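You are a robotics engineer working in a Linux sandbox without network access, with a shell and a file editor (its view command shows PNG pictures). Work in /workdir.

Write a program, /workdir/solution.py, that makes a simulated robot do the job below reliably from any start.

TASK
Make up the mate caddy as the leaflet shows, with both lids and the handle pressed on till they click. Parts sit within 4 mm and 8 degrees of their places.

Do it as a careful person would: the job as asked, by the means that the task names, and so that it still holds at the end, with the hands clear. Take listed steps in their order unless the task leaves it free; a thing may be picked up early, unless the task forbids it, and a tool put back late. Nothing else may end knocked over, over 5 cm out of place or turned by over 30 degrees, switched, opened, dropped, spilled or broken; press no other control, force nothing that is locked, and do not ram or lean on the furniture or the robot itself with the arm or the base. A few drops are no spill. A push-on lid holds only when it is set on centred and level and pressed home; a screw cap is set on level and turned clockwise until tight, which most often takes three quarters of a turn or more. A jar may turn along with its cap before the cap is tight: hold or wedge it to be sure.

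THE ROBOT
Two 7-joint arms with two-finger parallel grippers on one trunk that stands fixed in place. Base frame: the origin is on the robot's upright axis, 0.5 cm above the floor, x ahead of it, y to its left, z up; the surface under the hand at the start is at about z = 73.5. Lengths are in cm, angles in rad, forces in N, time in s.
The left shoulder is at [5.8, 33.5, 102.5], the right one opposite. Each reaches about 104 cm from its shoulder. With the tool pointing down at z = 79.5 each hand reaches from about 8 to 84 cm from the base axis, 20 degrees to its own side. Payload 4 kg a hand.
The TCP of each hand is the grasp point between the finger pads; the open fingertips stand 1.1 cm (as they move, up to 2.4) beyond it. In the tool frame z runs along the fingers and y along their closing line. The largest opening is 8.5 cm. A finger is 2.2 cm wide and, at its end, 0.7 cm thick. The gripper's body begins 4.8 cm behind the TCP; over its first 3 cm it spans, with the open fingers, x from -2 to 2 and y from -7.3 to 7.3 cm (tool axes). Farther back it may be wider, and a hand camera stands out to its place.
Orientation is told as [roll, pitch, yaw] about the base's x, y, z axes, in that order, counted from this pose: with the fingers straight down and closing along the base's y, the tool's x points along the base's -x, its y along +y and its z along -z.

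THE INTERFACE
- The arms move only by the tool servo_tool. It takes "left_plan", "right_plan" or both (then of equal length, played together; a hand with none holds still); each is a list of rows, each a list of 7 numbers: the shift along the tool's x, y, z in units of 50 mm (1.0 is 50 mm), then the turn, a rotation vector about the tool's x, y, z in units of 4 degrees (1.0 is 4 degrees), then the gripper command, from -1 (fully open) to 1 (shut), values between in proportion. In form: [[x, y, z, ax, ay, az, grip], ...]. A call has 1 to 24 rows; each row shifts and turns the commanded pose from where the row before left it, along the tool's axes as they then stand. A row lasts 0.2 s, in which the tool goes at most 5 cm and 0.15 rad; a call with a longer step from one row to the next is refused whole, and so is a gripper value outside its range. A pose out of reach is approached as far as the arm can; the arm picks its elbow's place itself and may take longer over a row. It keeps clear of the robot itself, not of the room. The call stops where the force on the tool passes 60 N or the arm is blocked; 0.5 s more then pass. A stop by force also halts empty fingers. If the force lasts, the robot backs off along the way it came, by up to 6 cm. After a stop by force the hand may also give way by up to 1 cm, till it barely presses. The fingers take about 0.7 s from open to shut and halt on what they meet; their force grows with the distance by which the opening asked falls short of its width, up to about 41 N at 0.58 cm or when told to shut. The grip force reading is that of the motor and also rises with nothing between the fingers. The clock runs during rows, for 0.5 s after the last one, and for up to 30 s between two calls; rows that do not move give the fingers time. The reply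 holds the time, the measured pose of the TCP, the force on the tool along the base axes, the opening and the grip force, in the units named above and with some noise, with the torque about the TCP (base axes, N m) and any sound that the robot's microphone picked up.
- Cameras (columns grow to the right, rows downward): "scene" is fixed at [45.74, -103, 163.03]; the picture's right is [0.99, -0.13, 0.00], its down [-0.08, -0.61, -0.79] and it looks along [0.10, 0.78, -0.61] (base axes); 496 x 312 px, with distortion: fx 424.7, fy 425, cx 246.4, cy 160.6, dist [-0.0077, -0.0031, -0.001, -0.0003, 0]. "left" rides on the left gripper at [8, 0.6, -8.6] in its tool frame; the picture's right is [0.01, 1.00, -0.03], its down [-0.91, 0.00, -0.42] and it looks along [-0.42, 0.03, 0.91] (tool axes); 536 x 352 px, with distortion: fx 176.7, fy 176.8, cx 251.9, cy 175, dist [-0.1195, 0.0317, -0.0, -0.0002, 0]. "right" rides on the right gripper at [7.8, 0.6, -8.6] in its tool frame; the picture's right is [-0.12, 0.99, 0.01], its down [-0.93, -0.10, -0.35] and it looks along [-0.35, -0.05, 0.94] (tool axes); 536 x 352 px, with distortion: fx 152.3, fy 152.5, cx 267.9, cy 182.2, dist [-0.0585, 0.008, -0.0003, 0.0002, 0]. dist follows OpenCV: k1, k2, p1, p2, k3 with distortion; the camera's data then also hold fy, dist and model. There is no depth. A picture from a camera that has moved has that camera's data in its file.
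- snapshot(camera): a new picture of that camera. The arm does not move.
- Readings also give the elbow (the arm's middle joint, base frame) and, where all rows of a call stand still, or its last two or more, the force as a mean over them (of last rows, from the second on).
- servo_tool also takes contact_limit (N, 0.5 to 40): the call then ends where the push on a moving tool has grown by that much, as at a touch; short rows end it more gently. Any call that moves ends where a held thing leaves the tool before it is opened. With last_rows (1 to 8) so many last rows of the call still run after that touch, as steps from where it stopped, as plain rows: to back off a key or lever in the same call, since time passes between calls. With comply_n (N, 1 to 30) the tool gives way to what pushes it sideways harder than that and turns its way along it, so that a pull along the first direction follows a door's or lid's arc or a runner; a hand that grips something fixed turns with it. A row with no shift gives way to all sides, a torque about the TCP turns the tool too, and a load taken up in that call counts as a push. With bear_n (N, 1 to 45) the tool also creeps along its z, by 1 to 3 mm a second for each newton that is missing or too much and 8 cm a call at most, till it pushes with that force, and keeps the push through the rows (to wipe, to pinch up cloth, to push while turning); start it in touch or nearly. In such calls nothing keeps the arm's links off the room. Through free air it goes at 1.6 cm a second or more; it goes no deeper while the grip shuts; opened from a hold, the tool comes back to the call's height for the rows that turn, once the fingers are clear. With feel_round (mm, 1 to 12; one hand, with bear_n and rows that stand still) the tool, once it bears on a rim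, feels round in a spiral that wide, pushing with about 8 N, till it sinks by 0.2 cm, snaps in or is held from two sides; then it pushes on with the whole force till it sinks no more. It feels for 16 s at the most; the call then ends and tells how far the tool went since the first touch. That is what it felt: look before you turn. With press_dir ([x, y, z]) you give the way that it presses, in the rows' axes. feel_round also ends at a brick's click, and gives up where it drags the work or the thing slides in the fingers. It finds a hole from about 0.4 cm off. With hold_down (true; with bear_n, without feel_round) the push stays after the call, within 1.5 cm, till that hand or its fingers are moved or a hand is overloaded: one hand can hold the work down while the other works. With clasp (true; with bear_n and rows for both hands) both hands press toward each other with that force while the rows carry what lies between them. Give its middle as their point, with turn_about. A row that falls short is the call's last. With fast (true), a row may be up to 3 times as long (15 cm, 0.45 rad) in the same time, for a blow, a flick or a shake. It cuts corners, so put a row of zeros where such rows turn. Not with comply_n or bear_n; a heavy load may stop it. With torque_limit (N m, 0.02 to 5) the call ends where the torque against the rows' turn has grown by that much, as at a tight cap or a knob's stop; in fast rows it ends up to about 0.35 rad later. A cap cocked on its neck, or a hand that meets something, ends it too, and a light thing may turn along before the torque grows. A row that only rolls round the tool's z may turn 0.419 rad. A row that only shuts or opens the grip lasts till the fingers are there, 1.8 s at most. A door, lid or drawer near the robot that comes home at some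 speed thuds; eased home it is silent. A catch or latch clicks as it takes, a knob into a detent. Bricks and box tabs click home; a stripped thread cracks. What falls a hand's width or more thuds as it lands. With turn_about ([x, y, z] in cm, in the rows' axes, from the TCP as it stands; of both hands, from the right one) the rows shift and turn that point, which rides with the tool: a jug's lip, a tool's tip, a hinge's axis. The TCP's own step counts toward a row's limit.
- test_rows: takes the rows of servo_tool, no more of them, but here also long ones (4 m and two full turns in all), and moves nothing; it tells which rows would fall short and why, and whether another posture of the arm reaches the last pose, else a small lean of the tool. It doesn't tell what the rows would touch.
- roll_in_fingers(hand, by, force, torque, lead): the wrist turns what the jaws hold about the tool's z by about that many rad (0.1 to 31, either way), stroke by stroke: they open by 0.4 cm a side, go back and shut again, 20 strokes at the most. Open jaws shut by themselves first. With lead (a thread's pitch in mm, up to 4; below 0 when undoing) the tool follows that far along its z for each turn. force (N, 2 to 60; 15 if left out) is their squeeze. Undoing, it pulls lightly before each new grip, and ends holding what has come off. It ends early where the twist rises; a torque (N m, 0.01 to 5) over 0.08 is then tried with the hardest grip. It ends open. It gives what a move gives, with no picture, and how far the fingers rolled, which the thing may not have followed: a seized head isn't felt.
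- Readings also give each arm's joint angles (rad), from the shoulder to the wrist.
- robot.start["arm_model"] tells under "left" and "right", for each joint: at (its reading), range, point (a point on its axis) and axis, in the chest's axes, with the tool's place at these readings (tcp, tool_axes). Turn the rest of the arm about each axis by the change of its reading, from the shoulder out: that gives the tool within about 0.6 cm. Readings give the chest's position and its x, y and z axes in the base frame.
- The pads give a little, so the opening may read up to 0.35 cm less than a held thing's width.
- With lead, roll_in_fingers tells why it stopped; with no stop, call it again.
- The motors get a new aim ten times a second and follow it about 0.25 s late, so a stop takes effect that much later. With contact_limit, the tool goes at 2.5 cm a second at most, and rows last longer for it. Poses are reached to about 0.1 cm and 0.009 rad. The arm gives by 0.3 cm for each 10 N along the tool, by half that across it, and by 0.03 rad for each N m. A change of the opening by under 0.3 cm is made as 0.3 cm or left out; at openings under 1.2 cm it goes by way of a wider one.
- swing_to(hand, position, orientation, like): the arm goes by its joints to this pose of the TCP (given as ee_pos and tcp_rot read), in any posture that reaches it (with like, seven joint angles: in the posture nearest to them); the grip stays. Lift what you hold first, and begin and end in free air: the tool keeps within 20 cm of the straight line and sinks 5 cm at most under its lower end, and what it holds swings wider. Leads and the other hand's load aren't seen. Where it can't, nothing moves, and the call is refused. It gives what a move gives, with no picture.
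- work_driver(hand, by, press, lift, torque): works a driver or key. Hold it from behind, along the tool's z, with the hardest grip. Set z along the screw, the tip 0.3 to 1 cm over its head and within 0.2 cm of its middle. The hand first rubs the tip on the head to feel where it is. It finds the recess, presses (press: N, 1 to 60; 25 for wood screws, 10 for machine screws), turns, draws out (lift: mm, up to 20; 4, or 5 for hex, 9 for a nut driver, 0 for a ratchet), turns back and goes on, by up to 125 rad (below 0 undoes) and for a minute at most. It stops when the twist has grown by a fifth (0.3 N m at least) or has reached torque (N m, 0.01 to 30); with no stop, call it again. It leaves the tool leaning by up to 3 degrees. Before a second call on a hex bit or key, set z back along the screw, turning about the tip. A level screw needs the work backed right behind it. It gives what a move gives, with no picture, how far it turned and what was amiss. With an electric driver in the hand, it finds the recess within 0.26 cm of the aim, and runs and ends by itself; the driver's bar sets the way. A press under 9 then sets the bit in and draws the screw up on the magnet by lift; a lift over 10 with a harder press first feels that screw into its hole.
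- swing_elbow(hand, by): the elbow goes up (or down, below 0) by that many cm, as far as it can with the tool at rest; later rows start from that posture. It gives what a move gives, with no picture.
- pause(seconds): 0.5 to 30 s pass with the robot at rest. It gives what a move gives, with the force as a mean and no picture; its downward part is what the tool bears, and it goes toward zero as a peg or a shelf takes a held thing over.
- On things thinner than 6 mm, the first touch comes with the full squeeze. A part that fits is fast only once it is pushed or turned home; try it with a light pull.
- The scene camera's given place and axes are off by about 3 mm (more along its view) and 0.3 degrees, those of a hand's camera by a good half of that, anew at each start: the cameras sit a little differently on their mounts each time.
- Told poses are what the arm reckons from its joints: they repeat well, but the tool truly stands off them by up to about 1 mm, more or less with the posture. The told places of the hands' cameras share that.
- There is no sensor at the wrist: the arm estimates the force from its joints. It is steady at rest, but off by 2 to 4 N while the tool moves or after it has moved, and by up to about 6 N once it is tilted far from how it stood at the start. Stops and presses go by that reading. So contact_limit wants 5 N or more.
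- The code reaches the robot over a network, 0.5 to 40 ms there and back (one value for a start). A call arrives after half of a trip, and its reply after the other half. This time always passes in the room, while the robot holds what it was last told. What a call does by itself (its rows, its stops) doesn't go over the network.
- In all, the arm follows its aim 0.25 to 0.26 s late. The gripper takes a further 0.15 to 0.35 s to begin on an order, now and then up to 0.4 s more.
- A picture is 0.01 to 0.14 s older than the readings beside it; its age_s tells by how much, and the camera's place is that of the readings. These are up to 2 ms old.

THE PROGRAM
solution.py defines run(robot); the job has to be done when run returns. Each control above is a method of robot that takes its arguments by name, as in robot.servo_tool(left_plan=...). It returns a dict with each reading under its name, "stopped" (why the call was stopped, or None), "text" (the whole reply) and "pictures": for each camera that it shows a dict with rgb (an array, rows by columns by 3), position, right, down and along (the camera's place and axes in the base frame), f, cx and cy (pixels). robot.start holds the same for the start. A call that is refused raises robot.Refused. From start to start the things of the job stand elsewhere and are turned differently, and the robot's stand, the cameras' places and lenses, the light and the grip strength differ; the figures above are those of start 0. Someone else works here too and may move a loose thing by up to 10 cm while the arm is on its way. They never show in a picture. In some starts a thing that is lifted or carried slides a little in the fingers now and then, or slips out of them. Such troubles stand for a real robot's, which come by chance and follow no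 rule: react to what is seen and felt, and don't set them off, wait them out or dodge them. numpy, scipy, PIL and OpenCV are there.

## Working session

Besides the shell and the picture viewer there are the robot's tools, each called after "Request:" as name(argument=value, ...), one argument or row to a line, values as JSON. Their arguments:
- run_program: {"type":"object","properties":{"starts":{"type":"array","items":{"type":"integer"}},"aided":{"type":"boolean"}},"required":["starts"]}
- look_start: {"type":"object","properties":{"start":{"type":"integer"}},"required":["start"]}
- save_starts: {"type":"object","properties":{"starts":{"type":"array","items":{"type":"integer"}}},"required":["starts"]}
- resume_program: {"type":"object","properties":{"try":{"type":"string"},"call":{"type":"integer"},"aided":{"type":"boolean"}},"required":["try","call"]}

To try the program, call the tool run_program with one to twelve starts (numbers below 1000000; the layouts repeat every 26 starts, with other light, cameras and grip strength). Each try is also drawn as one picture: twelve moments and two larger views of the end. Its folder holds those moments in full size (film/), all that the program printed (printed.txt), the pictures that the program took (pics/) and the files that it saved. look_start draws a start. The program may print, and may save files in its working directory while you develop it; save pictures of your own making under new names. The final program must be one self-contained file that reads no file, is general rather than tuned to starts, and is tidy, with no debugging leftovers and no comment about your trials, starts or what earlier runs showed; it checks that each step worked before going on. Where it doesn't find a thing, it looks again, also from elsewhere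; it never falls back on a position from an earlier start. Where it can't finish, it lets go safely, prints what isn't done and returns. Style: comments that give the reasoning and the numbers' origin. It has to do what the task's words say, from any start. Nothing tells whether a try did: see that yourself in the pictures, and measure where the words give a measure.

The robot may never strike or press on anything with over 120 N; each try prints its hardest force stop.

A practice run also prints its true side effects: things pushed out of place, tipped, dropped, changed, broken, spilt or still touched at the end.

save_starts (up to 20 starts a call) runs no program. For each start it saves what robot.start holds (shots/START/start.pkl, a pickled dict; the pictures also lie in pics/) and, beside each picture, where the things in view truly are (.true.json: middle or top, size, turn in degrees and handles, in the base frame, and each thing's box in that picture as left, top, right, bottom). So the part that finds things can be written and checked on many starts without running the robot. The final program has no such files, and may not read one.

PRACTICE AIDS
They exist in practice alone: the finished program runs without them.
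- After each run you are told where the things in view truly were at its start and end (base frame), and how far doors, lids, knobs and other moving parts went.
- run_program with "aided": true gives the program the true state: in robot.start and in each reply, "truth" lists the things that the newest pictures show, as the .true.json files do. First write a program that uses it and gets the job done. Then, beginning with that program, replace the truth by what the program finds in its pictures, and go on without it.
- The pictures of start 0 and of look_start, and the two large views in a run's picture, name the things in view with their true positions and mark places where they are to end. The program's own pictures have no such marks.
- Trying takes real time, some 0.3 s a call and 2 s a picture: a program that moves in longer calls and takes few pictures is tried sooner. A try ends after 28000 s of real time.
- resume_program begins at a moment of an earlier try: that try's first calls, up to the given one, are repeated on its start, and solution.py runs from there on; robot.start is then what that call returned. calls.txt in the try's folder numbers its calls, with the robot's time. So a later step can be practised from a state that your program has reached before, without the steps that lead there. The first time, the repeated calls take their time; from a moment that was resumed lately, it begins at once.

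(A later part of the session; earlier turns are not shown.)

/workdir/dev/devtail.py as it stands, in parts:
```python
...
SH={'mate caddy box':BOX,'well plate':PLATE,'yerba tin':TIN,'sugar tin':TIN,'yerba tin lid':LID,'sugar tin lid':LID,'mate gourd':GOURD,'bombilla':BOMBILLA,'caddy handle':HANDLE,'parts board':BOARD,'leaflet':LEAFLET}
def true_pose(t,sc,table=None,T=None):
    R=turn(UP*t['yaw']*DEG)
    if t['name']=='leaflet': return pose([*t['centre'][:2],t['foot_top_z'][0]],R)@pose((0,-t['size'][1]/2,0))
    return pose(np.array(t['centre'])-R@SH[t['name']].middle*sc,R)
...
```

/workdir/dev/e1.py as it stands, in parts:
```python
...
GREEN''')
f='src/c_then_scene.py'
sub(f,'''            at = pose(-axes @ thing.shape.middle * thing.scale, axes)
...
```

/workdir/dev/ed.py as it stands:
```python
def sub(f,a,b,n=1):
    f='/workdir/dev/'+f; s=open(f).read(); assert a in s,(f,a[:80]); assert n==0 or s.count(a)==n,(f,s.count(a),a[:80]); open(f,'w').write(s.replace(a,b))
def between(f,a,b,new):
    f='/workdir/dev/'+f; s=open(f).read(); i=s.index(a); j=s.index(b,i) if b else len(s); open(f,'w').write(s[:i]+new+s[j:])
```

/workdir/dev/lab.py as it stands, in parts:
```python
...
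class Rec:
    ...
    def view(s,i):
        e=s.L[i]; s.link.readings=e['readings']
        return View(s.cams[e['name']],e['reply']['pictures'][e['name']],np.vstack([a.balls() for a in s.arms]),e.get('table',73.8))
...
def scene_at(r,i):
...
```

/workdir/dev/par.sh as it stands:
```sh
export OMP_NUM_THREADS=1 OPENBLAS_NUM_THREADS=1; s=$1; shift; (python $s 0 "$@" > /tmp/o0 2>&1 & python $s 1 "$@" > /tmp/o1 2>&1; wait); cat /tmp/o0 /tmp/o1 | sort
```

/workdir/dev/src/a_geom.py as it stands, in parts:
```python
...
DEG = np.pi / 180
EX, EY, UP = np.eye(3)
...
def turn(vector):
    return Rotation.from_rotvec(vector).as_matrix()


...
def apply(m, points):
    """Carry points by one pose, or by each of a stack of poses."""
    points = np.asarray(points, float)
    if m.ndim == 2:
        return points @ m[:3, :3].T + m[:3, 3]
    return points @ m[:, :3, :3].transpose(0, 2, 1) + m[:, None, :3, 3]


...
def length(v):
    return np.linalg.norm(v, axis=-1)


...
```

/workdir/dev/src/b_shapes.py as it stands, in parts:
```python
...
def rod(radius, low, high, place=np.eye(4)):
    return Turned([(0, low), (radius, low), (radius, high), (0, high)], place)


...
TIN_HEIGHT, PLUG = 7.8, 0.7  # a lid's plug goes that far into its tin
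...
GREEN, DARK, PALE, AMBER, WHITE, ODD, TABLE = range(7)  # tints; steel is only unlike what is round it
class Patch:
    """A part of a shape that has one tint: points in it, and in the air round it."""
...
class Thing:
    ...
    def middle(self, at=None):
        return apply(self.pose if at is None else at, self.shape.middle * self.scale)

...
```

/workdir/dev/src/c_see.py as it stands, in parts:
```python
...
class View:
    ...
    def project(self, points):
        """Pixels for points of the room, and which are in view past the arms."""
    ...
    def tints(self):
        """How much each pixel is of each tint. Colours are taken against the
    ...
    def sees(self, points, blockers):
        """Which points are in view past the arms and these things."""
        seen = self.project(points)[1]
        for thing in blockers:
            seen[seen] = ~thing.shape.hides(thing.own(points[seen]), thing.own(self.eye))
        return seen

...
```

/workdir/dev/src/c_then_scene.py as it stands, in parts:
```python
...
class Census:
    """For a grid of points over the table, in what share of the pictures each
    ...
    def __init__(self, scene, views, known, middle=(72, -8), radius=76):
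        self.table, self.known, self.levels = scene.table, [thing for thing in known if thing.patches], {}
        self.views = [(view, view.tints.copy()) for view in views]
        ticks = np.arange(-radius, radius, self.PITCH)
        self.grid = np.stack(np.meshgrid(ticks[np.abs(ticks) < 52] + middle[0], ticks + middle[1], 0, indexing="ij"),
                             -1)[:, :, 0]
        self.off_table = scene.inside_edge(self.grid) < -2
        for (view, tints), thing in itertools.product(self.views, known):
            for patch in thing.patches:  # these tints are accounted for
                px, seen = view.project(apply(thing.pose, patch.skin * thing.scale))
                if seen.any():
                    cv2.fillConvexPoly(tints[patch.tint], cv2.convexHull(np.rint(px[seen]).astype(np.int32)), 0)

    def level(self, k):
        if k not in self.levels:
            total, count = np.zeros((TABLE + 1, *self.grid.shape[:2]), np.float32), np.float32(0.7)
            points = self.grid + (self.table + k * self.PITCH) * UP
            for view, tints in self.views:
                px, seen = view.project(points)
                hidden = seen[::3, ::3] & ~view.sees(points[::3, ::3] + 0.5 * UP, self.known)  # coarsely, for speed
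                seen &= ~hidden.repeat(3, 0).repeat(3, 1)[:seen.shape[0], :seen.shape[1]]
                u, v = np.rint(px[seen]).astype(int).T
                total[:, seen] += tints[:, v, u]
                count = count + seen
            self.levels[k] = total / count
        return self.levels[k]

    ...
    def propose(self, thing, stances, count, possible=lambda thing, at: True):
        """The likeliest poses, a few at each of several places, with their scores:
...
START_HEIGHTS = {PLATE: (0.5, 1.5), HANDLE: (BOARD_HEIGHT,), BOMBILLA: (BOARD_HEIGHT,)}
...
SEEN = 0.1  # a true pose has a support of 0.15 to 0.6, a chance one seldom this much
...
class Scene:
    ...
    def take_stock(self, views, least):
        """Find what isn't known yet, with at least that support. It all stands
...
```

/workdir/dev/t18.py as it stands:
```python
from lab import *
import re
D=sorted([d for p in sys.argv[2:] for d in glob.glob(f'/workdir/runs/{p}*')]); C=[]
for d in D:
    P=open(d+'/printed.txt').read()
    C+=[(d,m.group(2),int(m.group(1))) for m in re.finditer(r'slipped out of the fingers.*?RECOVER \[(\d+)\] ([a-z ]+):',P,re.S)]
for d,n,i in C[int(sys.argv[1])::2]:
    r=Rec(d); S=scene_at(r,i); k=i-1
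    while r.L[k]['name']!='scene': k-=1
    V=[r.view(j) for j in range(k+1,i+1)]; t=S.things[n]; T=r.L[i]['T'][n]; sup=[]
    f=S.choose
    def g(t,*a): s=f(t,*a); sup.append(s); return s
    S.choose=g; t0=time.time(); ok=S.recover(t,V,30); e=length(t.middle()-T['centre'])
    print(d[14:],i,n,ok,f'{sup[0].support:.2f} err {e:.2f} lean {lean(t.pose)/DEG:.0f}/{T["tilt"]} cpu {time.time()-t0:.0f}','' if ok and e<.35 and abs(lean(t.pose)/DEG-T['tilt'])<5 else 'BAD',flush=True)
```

```bash
cd /workdir/dev && python sum.py 023 10
```

```text
### 023_start13 ['The caddy is made up.', 'END real 975 cpu 130'] {} {}
   == set_down well plate
    MOVED mate gourd [81.0, -12.7, 78.3] 74.0 0 -> [84.9, -9.3, 78.3] 75.0 0
   mate gourd: it has been moved
### 023_start23 ['END real 1255 cpu 222'] {} {}
    #83 186.1 servo_t l n=5 [ … stopped in row 5 (left hand): the held thing left the tool; the commanded pose is now the measured one
   well plate: it slipped out of the fingers
    RECOVER [27] well plate: 0.10(1283)/0.55 d 2.62 err [ 0.1 -0.02 0.08] lean 6.2/6 dyaw -0.5 cpu 6.6
   well plate: the fingers met something
    RECOVER [37] well plate: 0.54(1464)/0.54 d 0.16 err [ 0.12 -0.02 0. ] lean 6.1/6 dyaw -0.3 cpu 7.6
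    #225 376.3 servo_t r n=8 … stopped in row 5 (right hand): the held thing left the tool; the commanded pose is now the measured one
   sugar tin: it slipped out of the fingers
    RECOVER [77] sugar tin: UNSEEN 0.01(528)/0.12 d 0.00 err [ 6.17 -5.17 10.21] lean 0.5/0 BIGERR cpu 5.0
    RECOVER [86] sugar tin: 0.01(1032)/0.36 d 42.98 err [ 39.56 -30.12 1.71] lean 98.7/0 BIGERR cpu 13.8
    RECOVER [90] sugar tin: 0.14(209)/0.20 d 1.25 err [ 40.28 -30.25 2.56] lean 97.9/0 BIGERR cpu 2.7
   ... 36
### 023_start25 ['The caddy is made up.', 'END real 896 cpu 132'] {} {}
### 023_start40 ['END real 1113 cpu 193'] {} {}
    stock sugar tin err [ 33.32 -50.1 0.81] lean 0.0/0 BIGERR
   sugar tin: no hand can get at it
    RECOVER [49] sugar tin: 0.15(188)/0.32 d 34.76 err [ 8.41 -71.62 5.94] lean 91.2/0 BIGERR cpu 4.2
    RECOVER [53] sugar tin: 0.08(441)/0.17 d 17.51 err [ 20.57 -67.48 -0.07] lean 95.8/0 BIGERR cpu 3.8
   sugar tin: no hand can get at it
    RECOVER [57] sugar tin: UNSEEN 0.11(375)/0.17 d 0.00 err [ 20.57 -67.48 -0.07] lean 95.8/0 BIGERR cpu 4.2
    RECOVER [66] sugar tin: 0.08(728)/0.51 d 29.88 err [ 41.4 -47.74 -2.29] lean 101.8/0 BIGERR cpu 12.5
    RECOVER [70] sugar tin: 0.16(275)/0.23 d 7.21 err [ 41.62 -47.74 -2.3 ] lean 77.5/0 BIGERR cpu 3.1
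   sugar tin: no hand can get at it
    RECOVER [74] sugar tin: 0.07(199)/0.21 d 9.62 err [ 36.97 -49.47 -1.34] lean 93.7/0 BIGERR cpu 4.8
   ... 30
### 023_start41 ['END real 1381 cpu 245'] {} {}
    stock sugar tin err [ 27.05 -32.35 -0.53] lean 0.0/0 BIGERR
    #108 225.9 servo_t l n=4 … stopped in row 4 (left hand): the held thing left the tool; the commanded pose is now the measured one
   well plate: it slipped out of the fingers
    RECOVER [36] well plate: 0.03(1535)/0.44 d 2.56 err [-0.11 -0.04 -0. ] lean 6.2/6 dyaw 0.2 cpu 7.4
   sugar tin: no hand can get at it
    RECOVER [68] sugar tin: 0.03(418)/0.16 d 7.63 err [ 22.14 -32.55 -3.05] lean 60.9/0 BIGERR cpu 5.1
   sugar tin: no hand can get at it
    RECOVER [72] sugar tin: UNSEEN 0.11(270)/0.16 d 0.00 err [ 22.14 -32.55 -3.05] lean 60.9/0 BIGERR cpu 5.1
    RECOVER [81] sugar tin: 0.09(121)/0.21 d 8.21 err [ 22.62 -32.94 -1.97] lean 97.9/0 BIGERR cpu 12.3
    RECOVER [85] sugar tin: 0.06(310)/0.18 d 8.38 err [ 22.54 -33.14 -1.81] lean 72.8/0 BIGERR cpu 3.2
   ... 30
### 023_start42 ['The caddy is made up.', 'END real 938 cpu 124'] {} {}
### 023_start43 ['The caddy is made up.', 'END real 952 cpu 138'] {} {}
### 023_start44 ['The caddy is made up.', 'END real 976 cpu 137'] {} {}
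   == set_down well plate
### 023_start45 ['The caddy is made up.', 'END real 946 cpu 127'] {} {}
### 023_start46 ['END real 1787 cpu 332'] {} {}
    stock sugar tin err [-24.38 -13.53 0.71] lean 0.0/0 BIGERR
    stock sugar tin lid err [39.47 8.39 0.56] lean 0.0/0 BIGERR
    side [41] sugar tin: 0.09(151)/0.21 d 9.02 err [-24.19 -4.54 -0.04] lean 0.0/0 BIGERR cpu 0.2
    side [41] caddy handle: 0.00(85)/0.21 d 13.74 err [ 4.27 -11.63 -1.2 ] lean 0.0/0 dyaw 11.4 BIGERR cpu 0.4
    track [47] sugar tin: 0.12(298)/0.09 d 0.04 err [-24.15 -4.54 -0.03] lean 0.0/0 BIGERR cpu 0.4
    side [49] caddy handle: UNSEEN 0.08(255)/0.15 d 0.00 err [ 4.27 -11.63 -1.2 ] lean 0.0/0 dyaw 11.4 BIGERR cpu 0.4
    track [49] sugar tin: UNSEEN 0.08(264)/0.17 d 0.00 err [-24.15 -4.54 -0.03] lean 0.0/0 BIGERR cpu 0.3
   sugar tin: it isn't where it was
    RECOVER [53] sugar tin: 0.05(545)/0.21 d 24.82 err [-2.93 0.21 2.11] lean 60.1/0 BIGERR cpu 4.2
    RECOVER [57] sugar tin: UNSEEN 0.08(544)/0.16 d 0.00 err [-2.93 0.21 2.11] lean 60.1/0 BIGERR cpu 3.8
   ... 60
### 023_start47 ['The caddy is made up.', 'END real 940 cpu 126'] {} {}
### 023_start7 ['The caddy is made up.', 'END real 891 cpu 116'] {} {}
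    MOVED yerba tin lid [43.2, -39.3, 75.9] -135.0 0 -> [42.6, -45.0, 75.9] -133.0 0
    MOVED yerba tin lid [42.6, -45.0, 75.9] -133.0 0 -> [42.4, -47.1, 75.9] -131.0 0
   yerba tin lid: it has been moved
```

```bash
cd /workdir/dev && cat v3.py v4.py v5.py t15.py mont.py
```

```text
from lab import *
# usage: run name idx...
r=Rec(sys.argv[1]); ims=[]
for i in map(int,sys.argv[3:]):
    S=scene_at(r,i); v=r.view(i); t=S.things[sys.argv[2]]
    ims.append(zoom(v,t,S.known(S.rest)))
while len(ims)%3: ims.append(ims[0]*0)
cv2.imwrite('/tmp/a.png',np.vstack([np.hstack(ims[k:k+3]) for k in range(0,len(ims),3)]))
from lab import *
# usage: size (run:name:idx,idx..)...   plain crops
ims=[]; sz=int(sys.argv[1]); cols=1280//sz
for a in sys.argv[2:]:
  d,n,I=a.split(':'); r=Rec(d)
  for i in map(int,I.split(',')):
    S=scene_at(r,i); v=r.view(i); c=np.array(r.L[i]['T'][n]['centre']); t=S.things[n]
    p=v.project(c[None])[0][0]; k=sz/(1.2*length(t.shape.high-t.shape.low)*v.focal[0]/apply(v.back,c)[2])
    M=np.array([[k,0,sz/2-k*p[0]],[0,k,sz/2-k*p[1]]]); im=cv2.warpAffine(np.asarray(r.L[i]['reply']['pictures'][r.L[i]['name']]['rgb'],np.uint8)[:,:,::-1].copy(),M,(sz,sz),flags=cv2.INTER_CUBIC)
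    cv2.putText(im,f'{d[9:]}:{i}',(3,12),0,.4,(255,255,0)); ims.append(im)
while len(ims)%cols: ims.append(ims[0]*0)
cv2.imwrite('/tmp/a.png',np.vstack([np.hstack(ims[k:k+cols]) for k in range(0,len(ims),cols)]))
from lab import *
# usage: size name (run:idx,..)...  overlay at the true pose beside plain crop
ims=[]; sz=int(sys.argv[1]); n=sys.argv[2]; cols=1280//sz
for a in sys.argv[3:]:
  d,I=a.split(':'); r=Rec(d)
  for i in map(int,I.split(',')):
    S=scene_at(r,i); v=r.view(i); t=S.things[n]; t.pose=true_pose(r.L[i]['T'][n],r.sc)
    ims.append(zoom(v,t,S.known(S.rest),sz)); m=match; 
    globals()['match']=lambda *a:[]
    import lab; lab.match=lambda *a:[]; ims.append(zoom(v,t,[],sz)); lab.match=m; globals()['match']=m
while len(ims)%cols: ims.append(ims[0]*0)
cv2.imwrite('/tmp/a.png',np.vstack([np.hstack(ims[k:k+cols]) for k in range(0,len(ims),cols)]))
from lab import *
# replay of the survey on logs
D=sorted([d for p in sys.argv[2:] for d in glob.glob(f'/workdir/runs/{p}*')])[int(sys.argv[1])::2]
for d in D:
    r=Rec(d); S=Scene(r.link,r.arms); S.cameras=r.cams; V=[r.view(i) for i in range(1,10)]; sup={}
    f=S.choose
    def g(t,*a): s=f(t,*a); sup[t.name]=s.support; return s
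    S.choose=g; S.take_stock(V); V+=[r.view(i) for i in range(10,18)]; S.calibrate(V); T=r.L[17]['T']
    print(d[14:],' '.join(f'{sup[n]:.2f}'+('' if n in('leaflet','parts board') else ':MISSING' if t.pose is None else f':{e:.2f}' if (e:=length(t.middle()-T[n]["centre"]))>.17 else '') for n,t in S.things.items()),flush=True)
import cv2,numpy as np,glob,sys
def mont(ims,out,cols=2,s=1.0,labels=None):
    ims=[cv2.resize(i,None,fx=s,fy=s,interpolation=cv2.INTER_CUBIC if s>=1 else cv2.INTER_AREA) for i in ims]
    h=max(i.shape[0] for i in ims); w=max(i.shape[1] for i in ims)
    ims=[cv2.copyMakeBorder(i,0,h-i.shape[0],0,w-i.shape[1],cv2.BORDER_CONSTANT) for i in ims]
    if labels:
        for i,l in zip(ims,labels): cv2.putText(i,str(l),(3,14),0,0.45,(0,255,255),1)
    while len(ims)%cols: ims.append(ims[0]*0)
    cv2.imwrite(out,np.vstack([np.hstack(ims[i:i+cols]) for i in range(0,len(ims),cols)]))
def gam(i,g=0.65): return (255*(i/255.)**g).astype(np.uint8)
```

View /workdir/runs/023_start23/film.png

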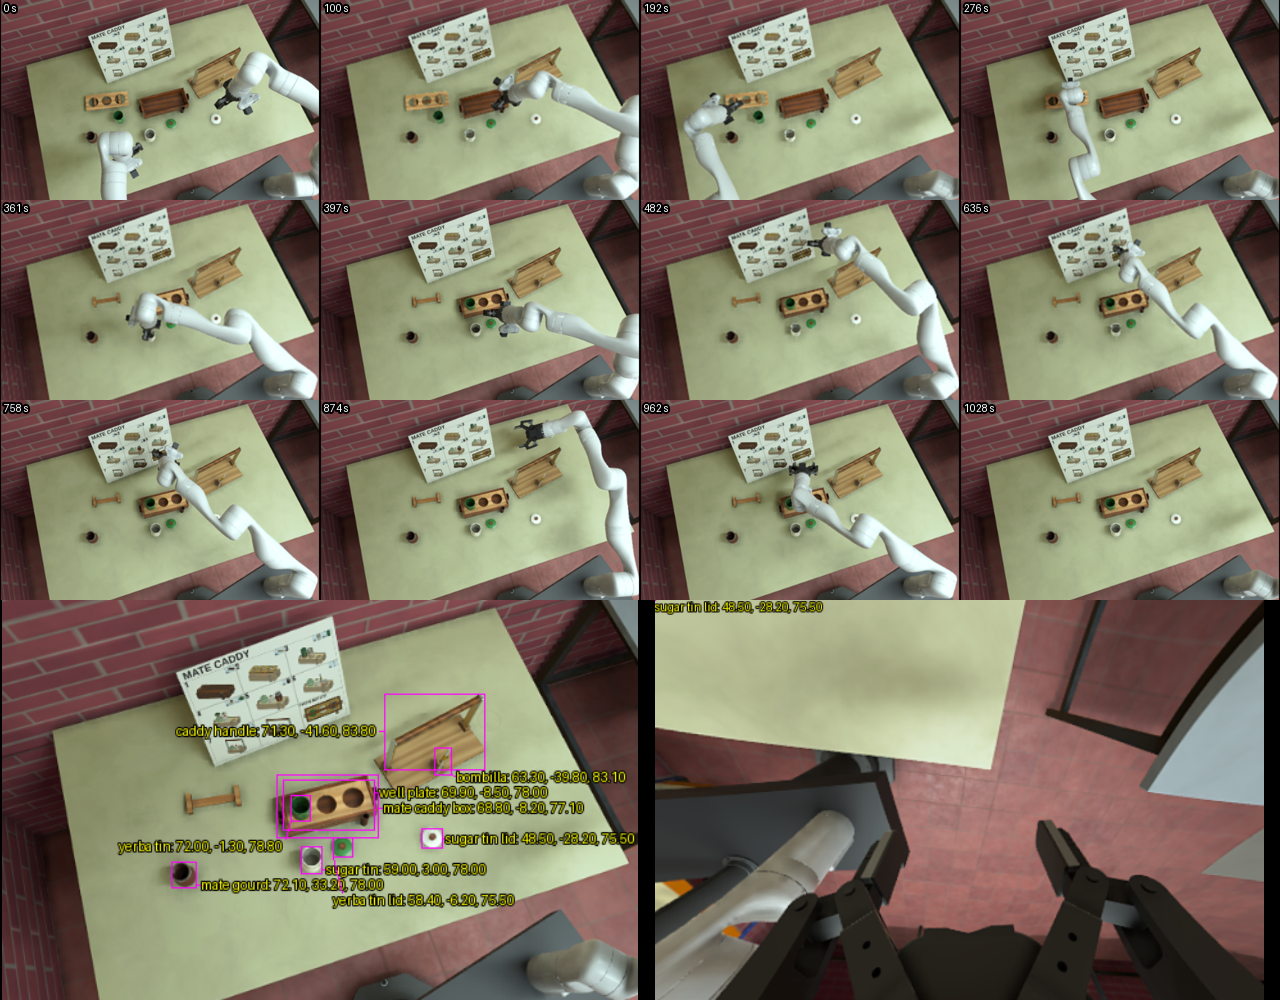

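```bash
cd /workdir/dev && cp -r src /tmp/src_023 && python - <<'E'
from ed import *
sub('src/c_then_scene.py','''                hidden = seen[::3, ::3] & ~view.sees(points[::3, ::3] + 0.5 * UP, self.known)  # coarsely, for speed
                seen &= ~hidden.repeat(3, 0).repeat(3, 1)[:seen.shape[0], :seen.shape[1]]
''','')
sub('src/c_then_scene.py','''self.table, self.known, self.levels = scene.table, [thing for thing in known if thing.patches], {}''','self.table, self.levels = scene.table, {}')
sub('t15.py','S.take_stock(V)','S.take_stock(V,SEEN)')
E
time sh par.sh t15.py 023 020; time sh par.sh t18.py 023
```

```text
020_start0 0.45 0.25 0.48 0.34 0.58 0.46 0.35:0.21 0.46 0.53 0.46 0.36
020_start1 0.49 0.24 0.39 0.26 0.56 0.44 0.28 0.41 0.51:0.21 0.37:0.17 0.33
020_start10 0.29 0.23 0.46 0.30 0.41 0.47 0.33:0.19 0.43:0.17 0.40 0.41 0.36
020_start11 0.30:0.19 0.23 0.49:0.18 0.27 0.56 0.51:0.23 0.29:0.38 0.52 0.41:0.22 0.42 0.43
020_start12 0.47 0.22 0.44 0.37 0.43 0.41 0.28:0.20 0.40 0.41:0.20 0.47 0.21
020_start2 0.49 0.15 0.40 0.30 0.55 0.40 0.28:0.21 0.46 0.51 0.39 0.35
020_start3 0.37 0.25 0.38 0.29 0.58 0.48 0.30:0.21 0.35 0.48:0.23 0.45 0.32
020_start4 0.36 0.23 0.43 0.33 0.63 0.42 0.32:0.21 0.43 0.56 0.38 0.37
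020_start5 0.52 0.27 0.54 0.38 0.59 0.41 0.37:0.17 0.47 0.40 0.49 0.31
020_start6 0.48 0.24 0.46 0.36 0.53 0.46 0.32 0.46 0.47:0.21 0.45 0.21
020_start7 0.25 0.23 0.41 0.35 0.31 0.41 0.28 0.46 0.44 0.35 0.37
020_start9 0.38 0.20 0.47 0.37 0.57 0.44 0.38:0.17 0.44 0.41 0.46 0.31
023_start13 0.35 0.29 0.46 0.33 0.54 0.43 0.30 0.51 0.45 0.43 0.40
023_start23 0.40:0.17 0.19 0.36 0.28 0.42 0.44 0.27 0.44 0.43 0.30 0.25
023_start25 0.54:0.17 0.23:0.18 0.44 0.34 0.48 0.41 0.32:0.29 0.44 0.38 0.47:0.20 0.31
023_start40 0.37:0.23 0.24:0.18 0.37:0.21 0.27 0.62 0.47:0.20 0.08:MISSING 0.35:0.20 0.44:0.28 0.42 0.37:0.29
023_start41 0.56:0.17 0.27:0.29 0.46 0.35 0.50 0.44 0.08:MISSING 0.51:0.24 0.50:0.18 0.46:0.28 0.36:0.25
023_start42 0.44 0.25 0.47 0.27 0.62 0.47 0.30 0.44 0.51 0.41 0.30
023_start43 0.42 0.27:0.17 0.41 0.33 0.63 0.48 0.26 0.44 0.54 0.43 0.39
023_start44 0.26 0.17 0.30 0.34 0.50 0.42:0.18 0.30 0.34 0.47:0.22 0.38 0.31
023_start45 0.48 0.26 0.48 0.35 0.55 0.43 0.29 0.50 0.45:0.18 0.42 0.34
023_start46 0.56 0.27 0.49 0.33 0.57 0.45 0.32 0.47 0.49 0.46 0.39
023_start47 0.44 0.19 0.45 0.38 0.46 0.48 0.35 0.49 0.56 0.43 0.31
023_start7 0.25 0.23 0.39 0.34 0.30 0.41 0.29 0.46 0.45 0.36 0.39
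023_start23 27 well plate True 0.55 err 0.13 lean 6/6 cpu 5 
023_start23 77 sugar tin False 0.10 err 13.00 lean 0/0 cpu 3 BAD
023_start41 36 well plate True 0.44 err 0.11 lean 6/6 cpu 5 
real	4m57.062s
user	9m43.073s
sys	0m2.186s

real	0m10.501s
user	0m14.285s
sys	0m0.270s
```

```bash
cd /workdir/dev && cat > v6.py <<'E'
from lab import *
# usage: size tint (run:name:idx,idx..)...   crops + tint map
ims=[]; sz=int(sys.argv[1]); cols=1280//sz; tint=eval(sys.argv[2])
for a in sys.argv[3:]:
  d,n,I=a.split(':'); r=Rec(d); A=[];B=[]
  for i in eval('['+I+']'):
    v=r.view(i); c=np.array(r.L[max(i,9)]['T'][n]['centre']); sh=SH[n]
    p,ok=v.project(c[None]); p=p[0]
    if not ok[0]: continue
    k=sz/(1.8*length(sh.high-sh.low)*v.focal[0]/apply(v.back,c)[2])
    M=np.array([[k,0,sz/2-k*p[0]],[0,k,sz/2-k*p[1]]]); im=cv2.warpAffine(np.asarray(r.L[i]['reply']['pictures'][r.L[i]['name']]['rgb'],np.uint8)[:,:,::-1].copy(),M,(sz,sz),flags=cv2.INTER_CUBIC)
    cv2.putText(im,f'{d[9:]}:{i}',(3,12),0,.4,(255,255,0)); A.append(im)
    B.append(cv2.cvtColor((cv2.warpAffine(v.tints[tint],M,(sz,sz))*255).astype(np.uint8),cv2.COLOR_GRAY2BGR))
  for X in A,B: ims+=(X+[A[0]*0]*cols)[:cols]
cv2.imwrite('/tmp/a.png',np.vstack([np.hstack(ims[k:k+cols]) for k in range(0,len(ims),cols)]))
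E
python v6.py 160 WHITE "023_start40:sugar tin:*range(1,10)" "023_start41:sugar tin:*range(1,10)" "023_start23:sugar tin:*range(74,87)"
```

```text
(no output)
```

View /tmp/a.png

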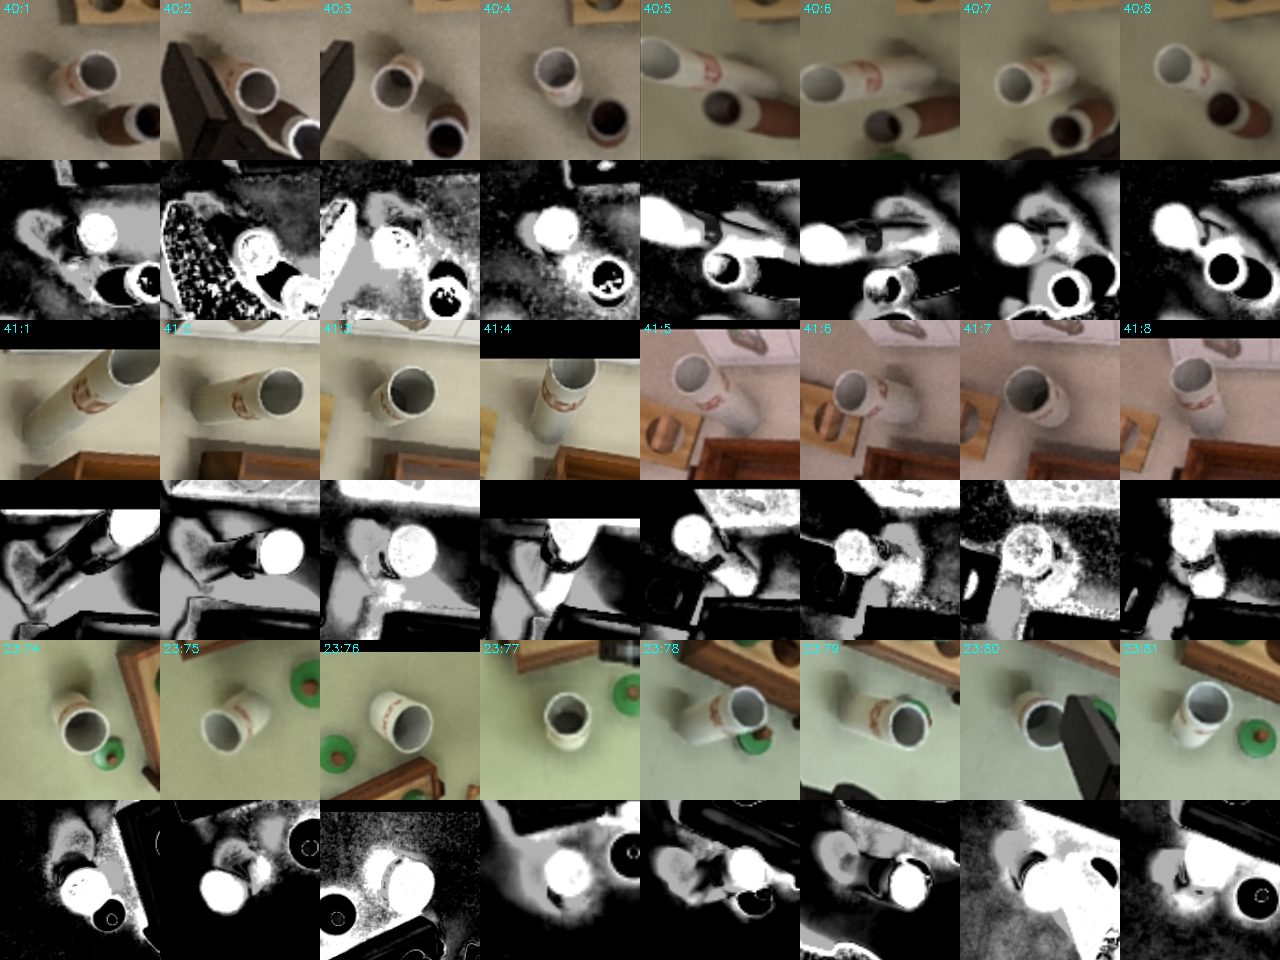

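```bash
cd /workdir/dev && ls /workdir/runs | cut -c1-3 | uniq -c | tr '\n' ' '; cat > t20.py <<'E'
from lab import *
# rank of the true place among the proposals of the survey
D=sorted([d for p in sys.argv[2:] for d in glob.glob(f'/workdir/runs/{p}*')])[int(sys.argv[1])::2]
H=TIN_HEIGHT
P={'body':[Patch(WHITE,rod(2.6,0,H))],'mouth':[Patch(WHITE,rod(2.6,H-.5,H+.1))],'m+b':[Patch(WHITE,rod(2.6,H-.5,H+.1)),Patch(WHITE,rod(2.6,0,H))],'m+odd':[Patch(WHITE,rod(2.6,H-.5,H+.1)),Patch(ODD,rod(2.6,H-.5,H+.1))],'up':[Patch(WHITE,rod(2.6,H-2.5,H))]}
for d in D:
    r=Rec(d); i=next(i for i,e in enumerate(r.L) if e.get('phase')); S=scene_at(r,i); V=[r.view(i) for i in range(1,10)]; out=[]; names=list(S.things)
    def rank(t,C):
        yaws=[0] if t.round else range(0,360,4); st=[(turn(UP*y*DEG),h) for y in yaws for h in START_HEIGHTS.get(t.shape,(0,))]
        pr=C.propose(t,st,30); e=[length((t.middle(at)-r.T[t.name]['centre'])) for s,at in pr]
        k=next((k for k,x in enumerate(e) if x<1.3),None); f=max([s for (s,at),x in zip(pr,e) if x>4],default=.03)
        return 'NONE' if k is None else f'{k}:{pr[k][0]/f:.1f}'
    for n in names:
        if n in('leaflet','parts board'): continue
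        t=S.things[n]; C=Census(S,V,[S.things[m] for m in names[:names.index(n)]])
        if n=='sugar tin':
            o=[]
            for k,p in P.items(): t.patches=p; o.append(rank(t,C))
            t.patches=P['body']; t.pose=true_pose(r.T[n],r.sc); out.append('['+' '.join(o)+']')
        else: out.append(rank(t,C))
    print(d[14:].ljust(12),*out,flush=True)
E
time sh par.sh t20.py 019 020 021 022 023
```

```text
      1 002       1 004       1 005       1 006       1 008       1 009       1 010       1 011       3 012      12 013       1 014       2 015      12 016      12 017       4 018       4 019      12 020      12 021       5 022      12 023 019_start16  0:1.8 0:1.3 0:1.2 0:1.5 [0:1.7 0:2.0 0:2.4 0:1.7 0:2.2] 0:18.7 0:3.1 0:2.3 0:1.7
019_start17  0:2.2 0:1.4 0:1.6 0:1.2 [0:1.3 0:2.2 0:2.4 0:1.7 0:2.3] 0:17.1 0:2.9 0:1.0 0:2.3
019_start28  0:1.5 0:1.1 0:1.3 0:1.3 [17:0.5 0:1.5 0:1.3 0:1.4 0:1.2] 0:22.5 0:2.9 0:1.2 0:2.3
019_start8   0:2.1 0:1.3 0:1.1 0:1.4 [0:1.4 0:2.1 0:2.1 0:1.9 0:2.1] 0:20.8 0:3.3 0:1.8 0:2.1
020_start0   0:1.9 0:1.6 0:1.2 0:1.4 [0:1.4 0:2.6 0:2.5 0:1.3 0:2.0] 0:23.0 0:22.2 0:2.3 0:2.7
020_start1   0:1.9 0:1.3 0:1.7 0:1.5 [0:1.2 0:2.1 0:1.9 0:1.8 0:1.9] 0:18.8 0:2.6 0:1.4 0:1.6
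020_start10  0:2.2 0:1.2 0:1.4 0:1.5 [0:1.4 0:2.6 0:2.9 0:1.5 0:2.6] 0:20.8 0:2.9 0:1.9 0:2.9
020_start11  0:1.8 0:1.2 0:1.4 0:1.3 [0:1.0 0:1.6 0:1.4 0:2.1 0:1.4] 0:23.7 0:3.3 0:2.1 0:11.8
020_start12  0:2.0 0:1.4 0:1.7 0:1.2 [0:1.3 0:2.5 0:2.4 0:1.4 0:2.0] 0:22.5 0:3.2 0:2.6 0:2.1
020_start2   0:1.7 0:1.0 0:1.7 0:1.2 [1:1.0 0:1.8 0:2.0 0:1.4 0:1.9] 0:21.3 0:3.1 0:1.5 0:2.6
020_start3   0:3.1 0:1.5 0:1.5 0:1.4 [NONE 0:2.0 0:1.2 0:1.5 0:1.3] 0:13.6 0:2.9 0:1.4 0:2.1
020_start4   0:1.8 0:1.6 0:1.5 0:1.1 [0:1.3 0:1.8 0:2.0 0:1.3 0:1.6] 0:20.9 0:23.4 0:1.7 0:2.3
020_start5   0:1.9 0:1.6 0:1.7 0:1.4 [NONE 0:2.2 0:2.5 0:1.5 0:2.1] 0:3.1 0:3.1 0:2.6 0:11.9
020_start6   0:2.0 0:1.2 0:1.8 0:1.4 [0:1.6 0:2.0 0:3.0 0:1.3 0:2.3] 0:19.6 0:3.2 0:2.2 0:2.1
020_start7   0:1.5 0:1.2 0:1.6 0:1.3 [0:1.3 0:1.7 0:1.7 0:1.1 0:1.4] 0:22.0 0:2.9 0:2.2 0:1.9
020_start9   0:1.7 0:1.2 0:1.4 0:1.7 [0:1.6 0:2.7 0:3.1 0:1.7 0:2.4] 0:19.4 0:2.6 0:2.2 0:1.8
021_start13  0:2.1 0:1.4 0:1.4 0:1.1 [0:1.6 0:2.2 0:2.1 0:1.9 0:1.7] 0:21.9 0:2.3 0:1.3 0:2.2
021_start14  0:1.8 0:1.4 0:1.8 0:1.5 [0:1.5 0:2.0 0:2.2 0:1.7 0:2.0] 0:19.2 0:2.8 0:1.8 0:2.1
021_start15  0:1.9 0:1.3 0:1.5 1:1.1 [1:1.0 0:1.4 0:1.8 0:1.3 0:1.4] 0:22.9 0:23.5 0:2.5 0:3.0
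021_start18  0:1.8 0:1.1 0:1.8 0:1.3 [0:1.2 0:2.0 0:1.8 0:1.8 0:1.9] 0:18.8 0:2.2 0:1.3 0:2.8
021_start19  0:2.0 0:1.2 0:1.3 0:1.5 [0:1.6 0:2.5 0:2.5 0:1.7 0:1.8] 0:21.8 0:2.9 0:2.0 0:2.1
021_start20  0:2.0 0:1.4 0:1.2 0:1.4 [1:0.8 0:1.0 0:1.1 1:0.6 1:1.0] 0:19.2 0:2.7 0:1.6 0:2.2
021_start21  0:1.8 0:1.2 0:1.7 0:1.3 [0:1.0 0:2.3 0:2.0 0:1.7 0:1.9] 0:23.0 0:2.5 0:2.3 0:3.3
021_start22  0:1.8 0:1.2 0:1.3 0:1.5 [0:1.3 0:2.4 0:2.6 0:1.6 0:2.1] 0:16.8 0:3.1 0:2.1 0:3.0
021_start23  0:1.7 0:1.5 0:1.5 0:1.3 [1:0.9 0:2.1 0:1.8 0:1.6 0:1.9] 0:19.8 0:2.9 0:1.8 0:2.1
021_start24  0:1.9 0:1.4 0:1.4 0:1.3 [0:1.4 0:2.3 0:2.8 0:1.4 0:2.2] 0:22.8 0:19.9 0:1.0 0:2.1
021_start25  0:2.4 0:1.3 0:1.9 0:1.2 [2:0.8 0:1.6 0:1.6 0:1.5 0:1.2] 0:21.8 0:19.3 0:1.6 0:2.2
021_start26  0:1.7 0:1.7 0:1.2 0:1.4 [1:1.0 0:2.1 0:2.4 0:1.3 0:2.1] 0:19.2 0:3.3 0:2.6 0:2.8
022_start11  0:1.7 0:1.2 0:1.4 0:1.3 [0:1.0 0:1.6 0:1.5 0:2.1 0:1.3] 0:22.9 0:3.2 0:2.1 0:3.0
022_start16  0:1.8 0:1.3 0:1.1 0:1.4 [0:1.3 0:2.3 0:2.5 0:1.8 0:2.1] 0:18.0 0:18.4 0:2.2 0:1.9
022_start18  0:1.8 0:1.2 0:1.7 0:1.4 [0:1.2 0:1.9 0:1.9 0:1.8 0:1.9] 0:18.0 0:2.6 0:1.4 0:2.7
022_start22  0:1.9 0:1.2 0:1.3 0:1.5 [0:1.3 0:2.4 0:2.4 0:1.6 0:2.0] 0:2.8 0:3.1 0:2.0 0:2.8
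022_start6   0:1.9 0:1.2 0:1.8 0:1.4 [0:1.6 0:2.1 0:2.8 0:1.3 0:2.2] 0:19.9 0:3.3 0:2.3 0:2.0
023_start13  0:2.0 0:1.4 0:1.4 0:1.1 [0:1.6 0:2.1 0:2.1 0:1.9 0:1.7] 0:22.1 0:2.5 0:1.4 0:2.3
023_start23  0:1.7 0:1.5 0:1.6 1:1.1 [1:0.9 0:2.1 0:1.6 0:1.7 0:1.8] 0:22.2 0:3.3 0:2.3 0:2.2
023_start25  0:2.4 0:1.3 0:1.9 0:1.3 [2:0.9 0:1.6 0:1.6 0:1.5 0:1.4] 0:22.5 0:19.2 0:1.5 0:2.3
023_start40  0:2.1 0:1.3 0:1.8 0:1.5 [20:0.6 0:2.5 0:1.5 0:1.7 0:1.8] 0:18.0 0:3.3 0:1.6 0:11.9
023_start41  0:2.0 0:1.5 0:1.8 0:1.2 [NONE 0:1.3 0:1.2 0:1.0 0:1.0] 0:22.4 0:2.0 0:1.3 0:3.1
023_start42  0:1.8 0:1.3 0:1.6 0:1.5 [0:1.2 0:2.4 0:2.2 0:1.7 0:2.1] 0:18.7 0:2.6 0:1.5 0:7.0
023_start43  0:2.1 0:1.5 0:2.0 0:1.2 [0:1.3 0:2.7 0:2.7 0:1.9 0:2.5] 0:20.3 0:22.6 0:1.4 0:10.5
023_start44  0:2.0 0:1.1 0:1.5 0:1.3 [0:1.5 0:2.7 0:2.2 0:2.4 0:2.3] 0:20.1 0:2.7 0:1.5 0:3.0
023_start45  0:2.1 0:1.4 0:1.4 0:1.6 [0:2.2 0:2.6 0:2.8 0:1.9 0:2.1] 0:23.8 0:2.9 0:2.1 0:2.0
023_start46  0:1.9 0:1.3 0:1.6 0:1.4 [5:0.7 0:1.2 0:1.6 1:0.7 1:0.9] 0:3.1 0:2.9 0:1.8 0:3.1
023_start47  0:2.0 0:1.3 0:1.5 0:1.4 [0:1.2 0:2.4 0:2.1 0:1.6 0:2.1] 0:2.6 0:2.2 0:2.3 0:12.9
023_start7   0:1.5 0:1.2 0:1.5 0:1.3 [0:1.3 0:1.7 0:1.8 0:1.2 0:1.4] 0:21.2 0:2.9 0:2.2 0:1.9
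real	2m36.956s
user	4m57.900s
sys	0m2.185s
```

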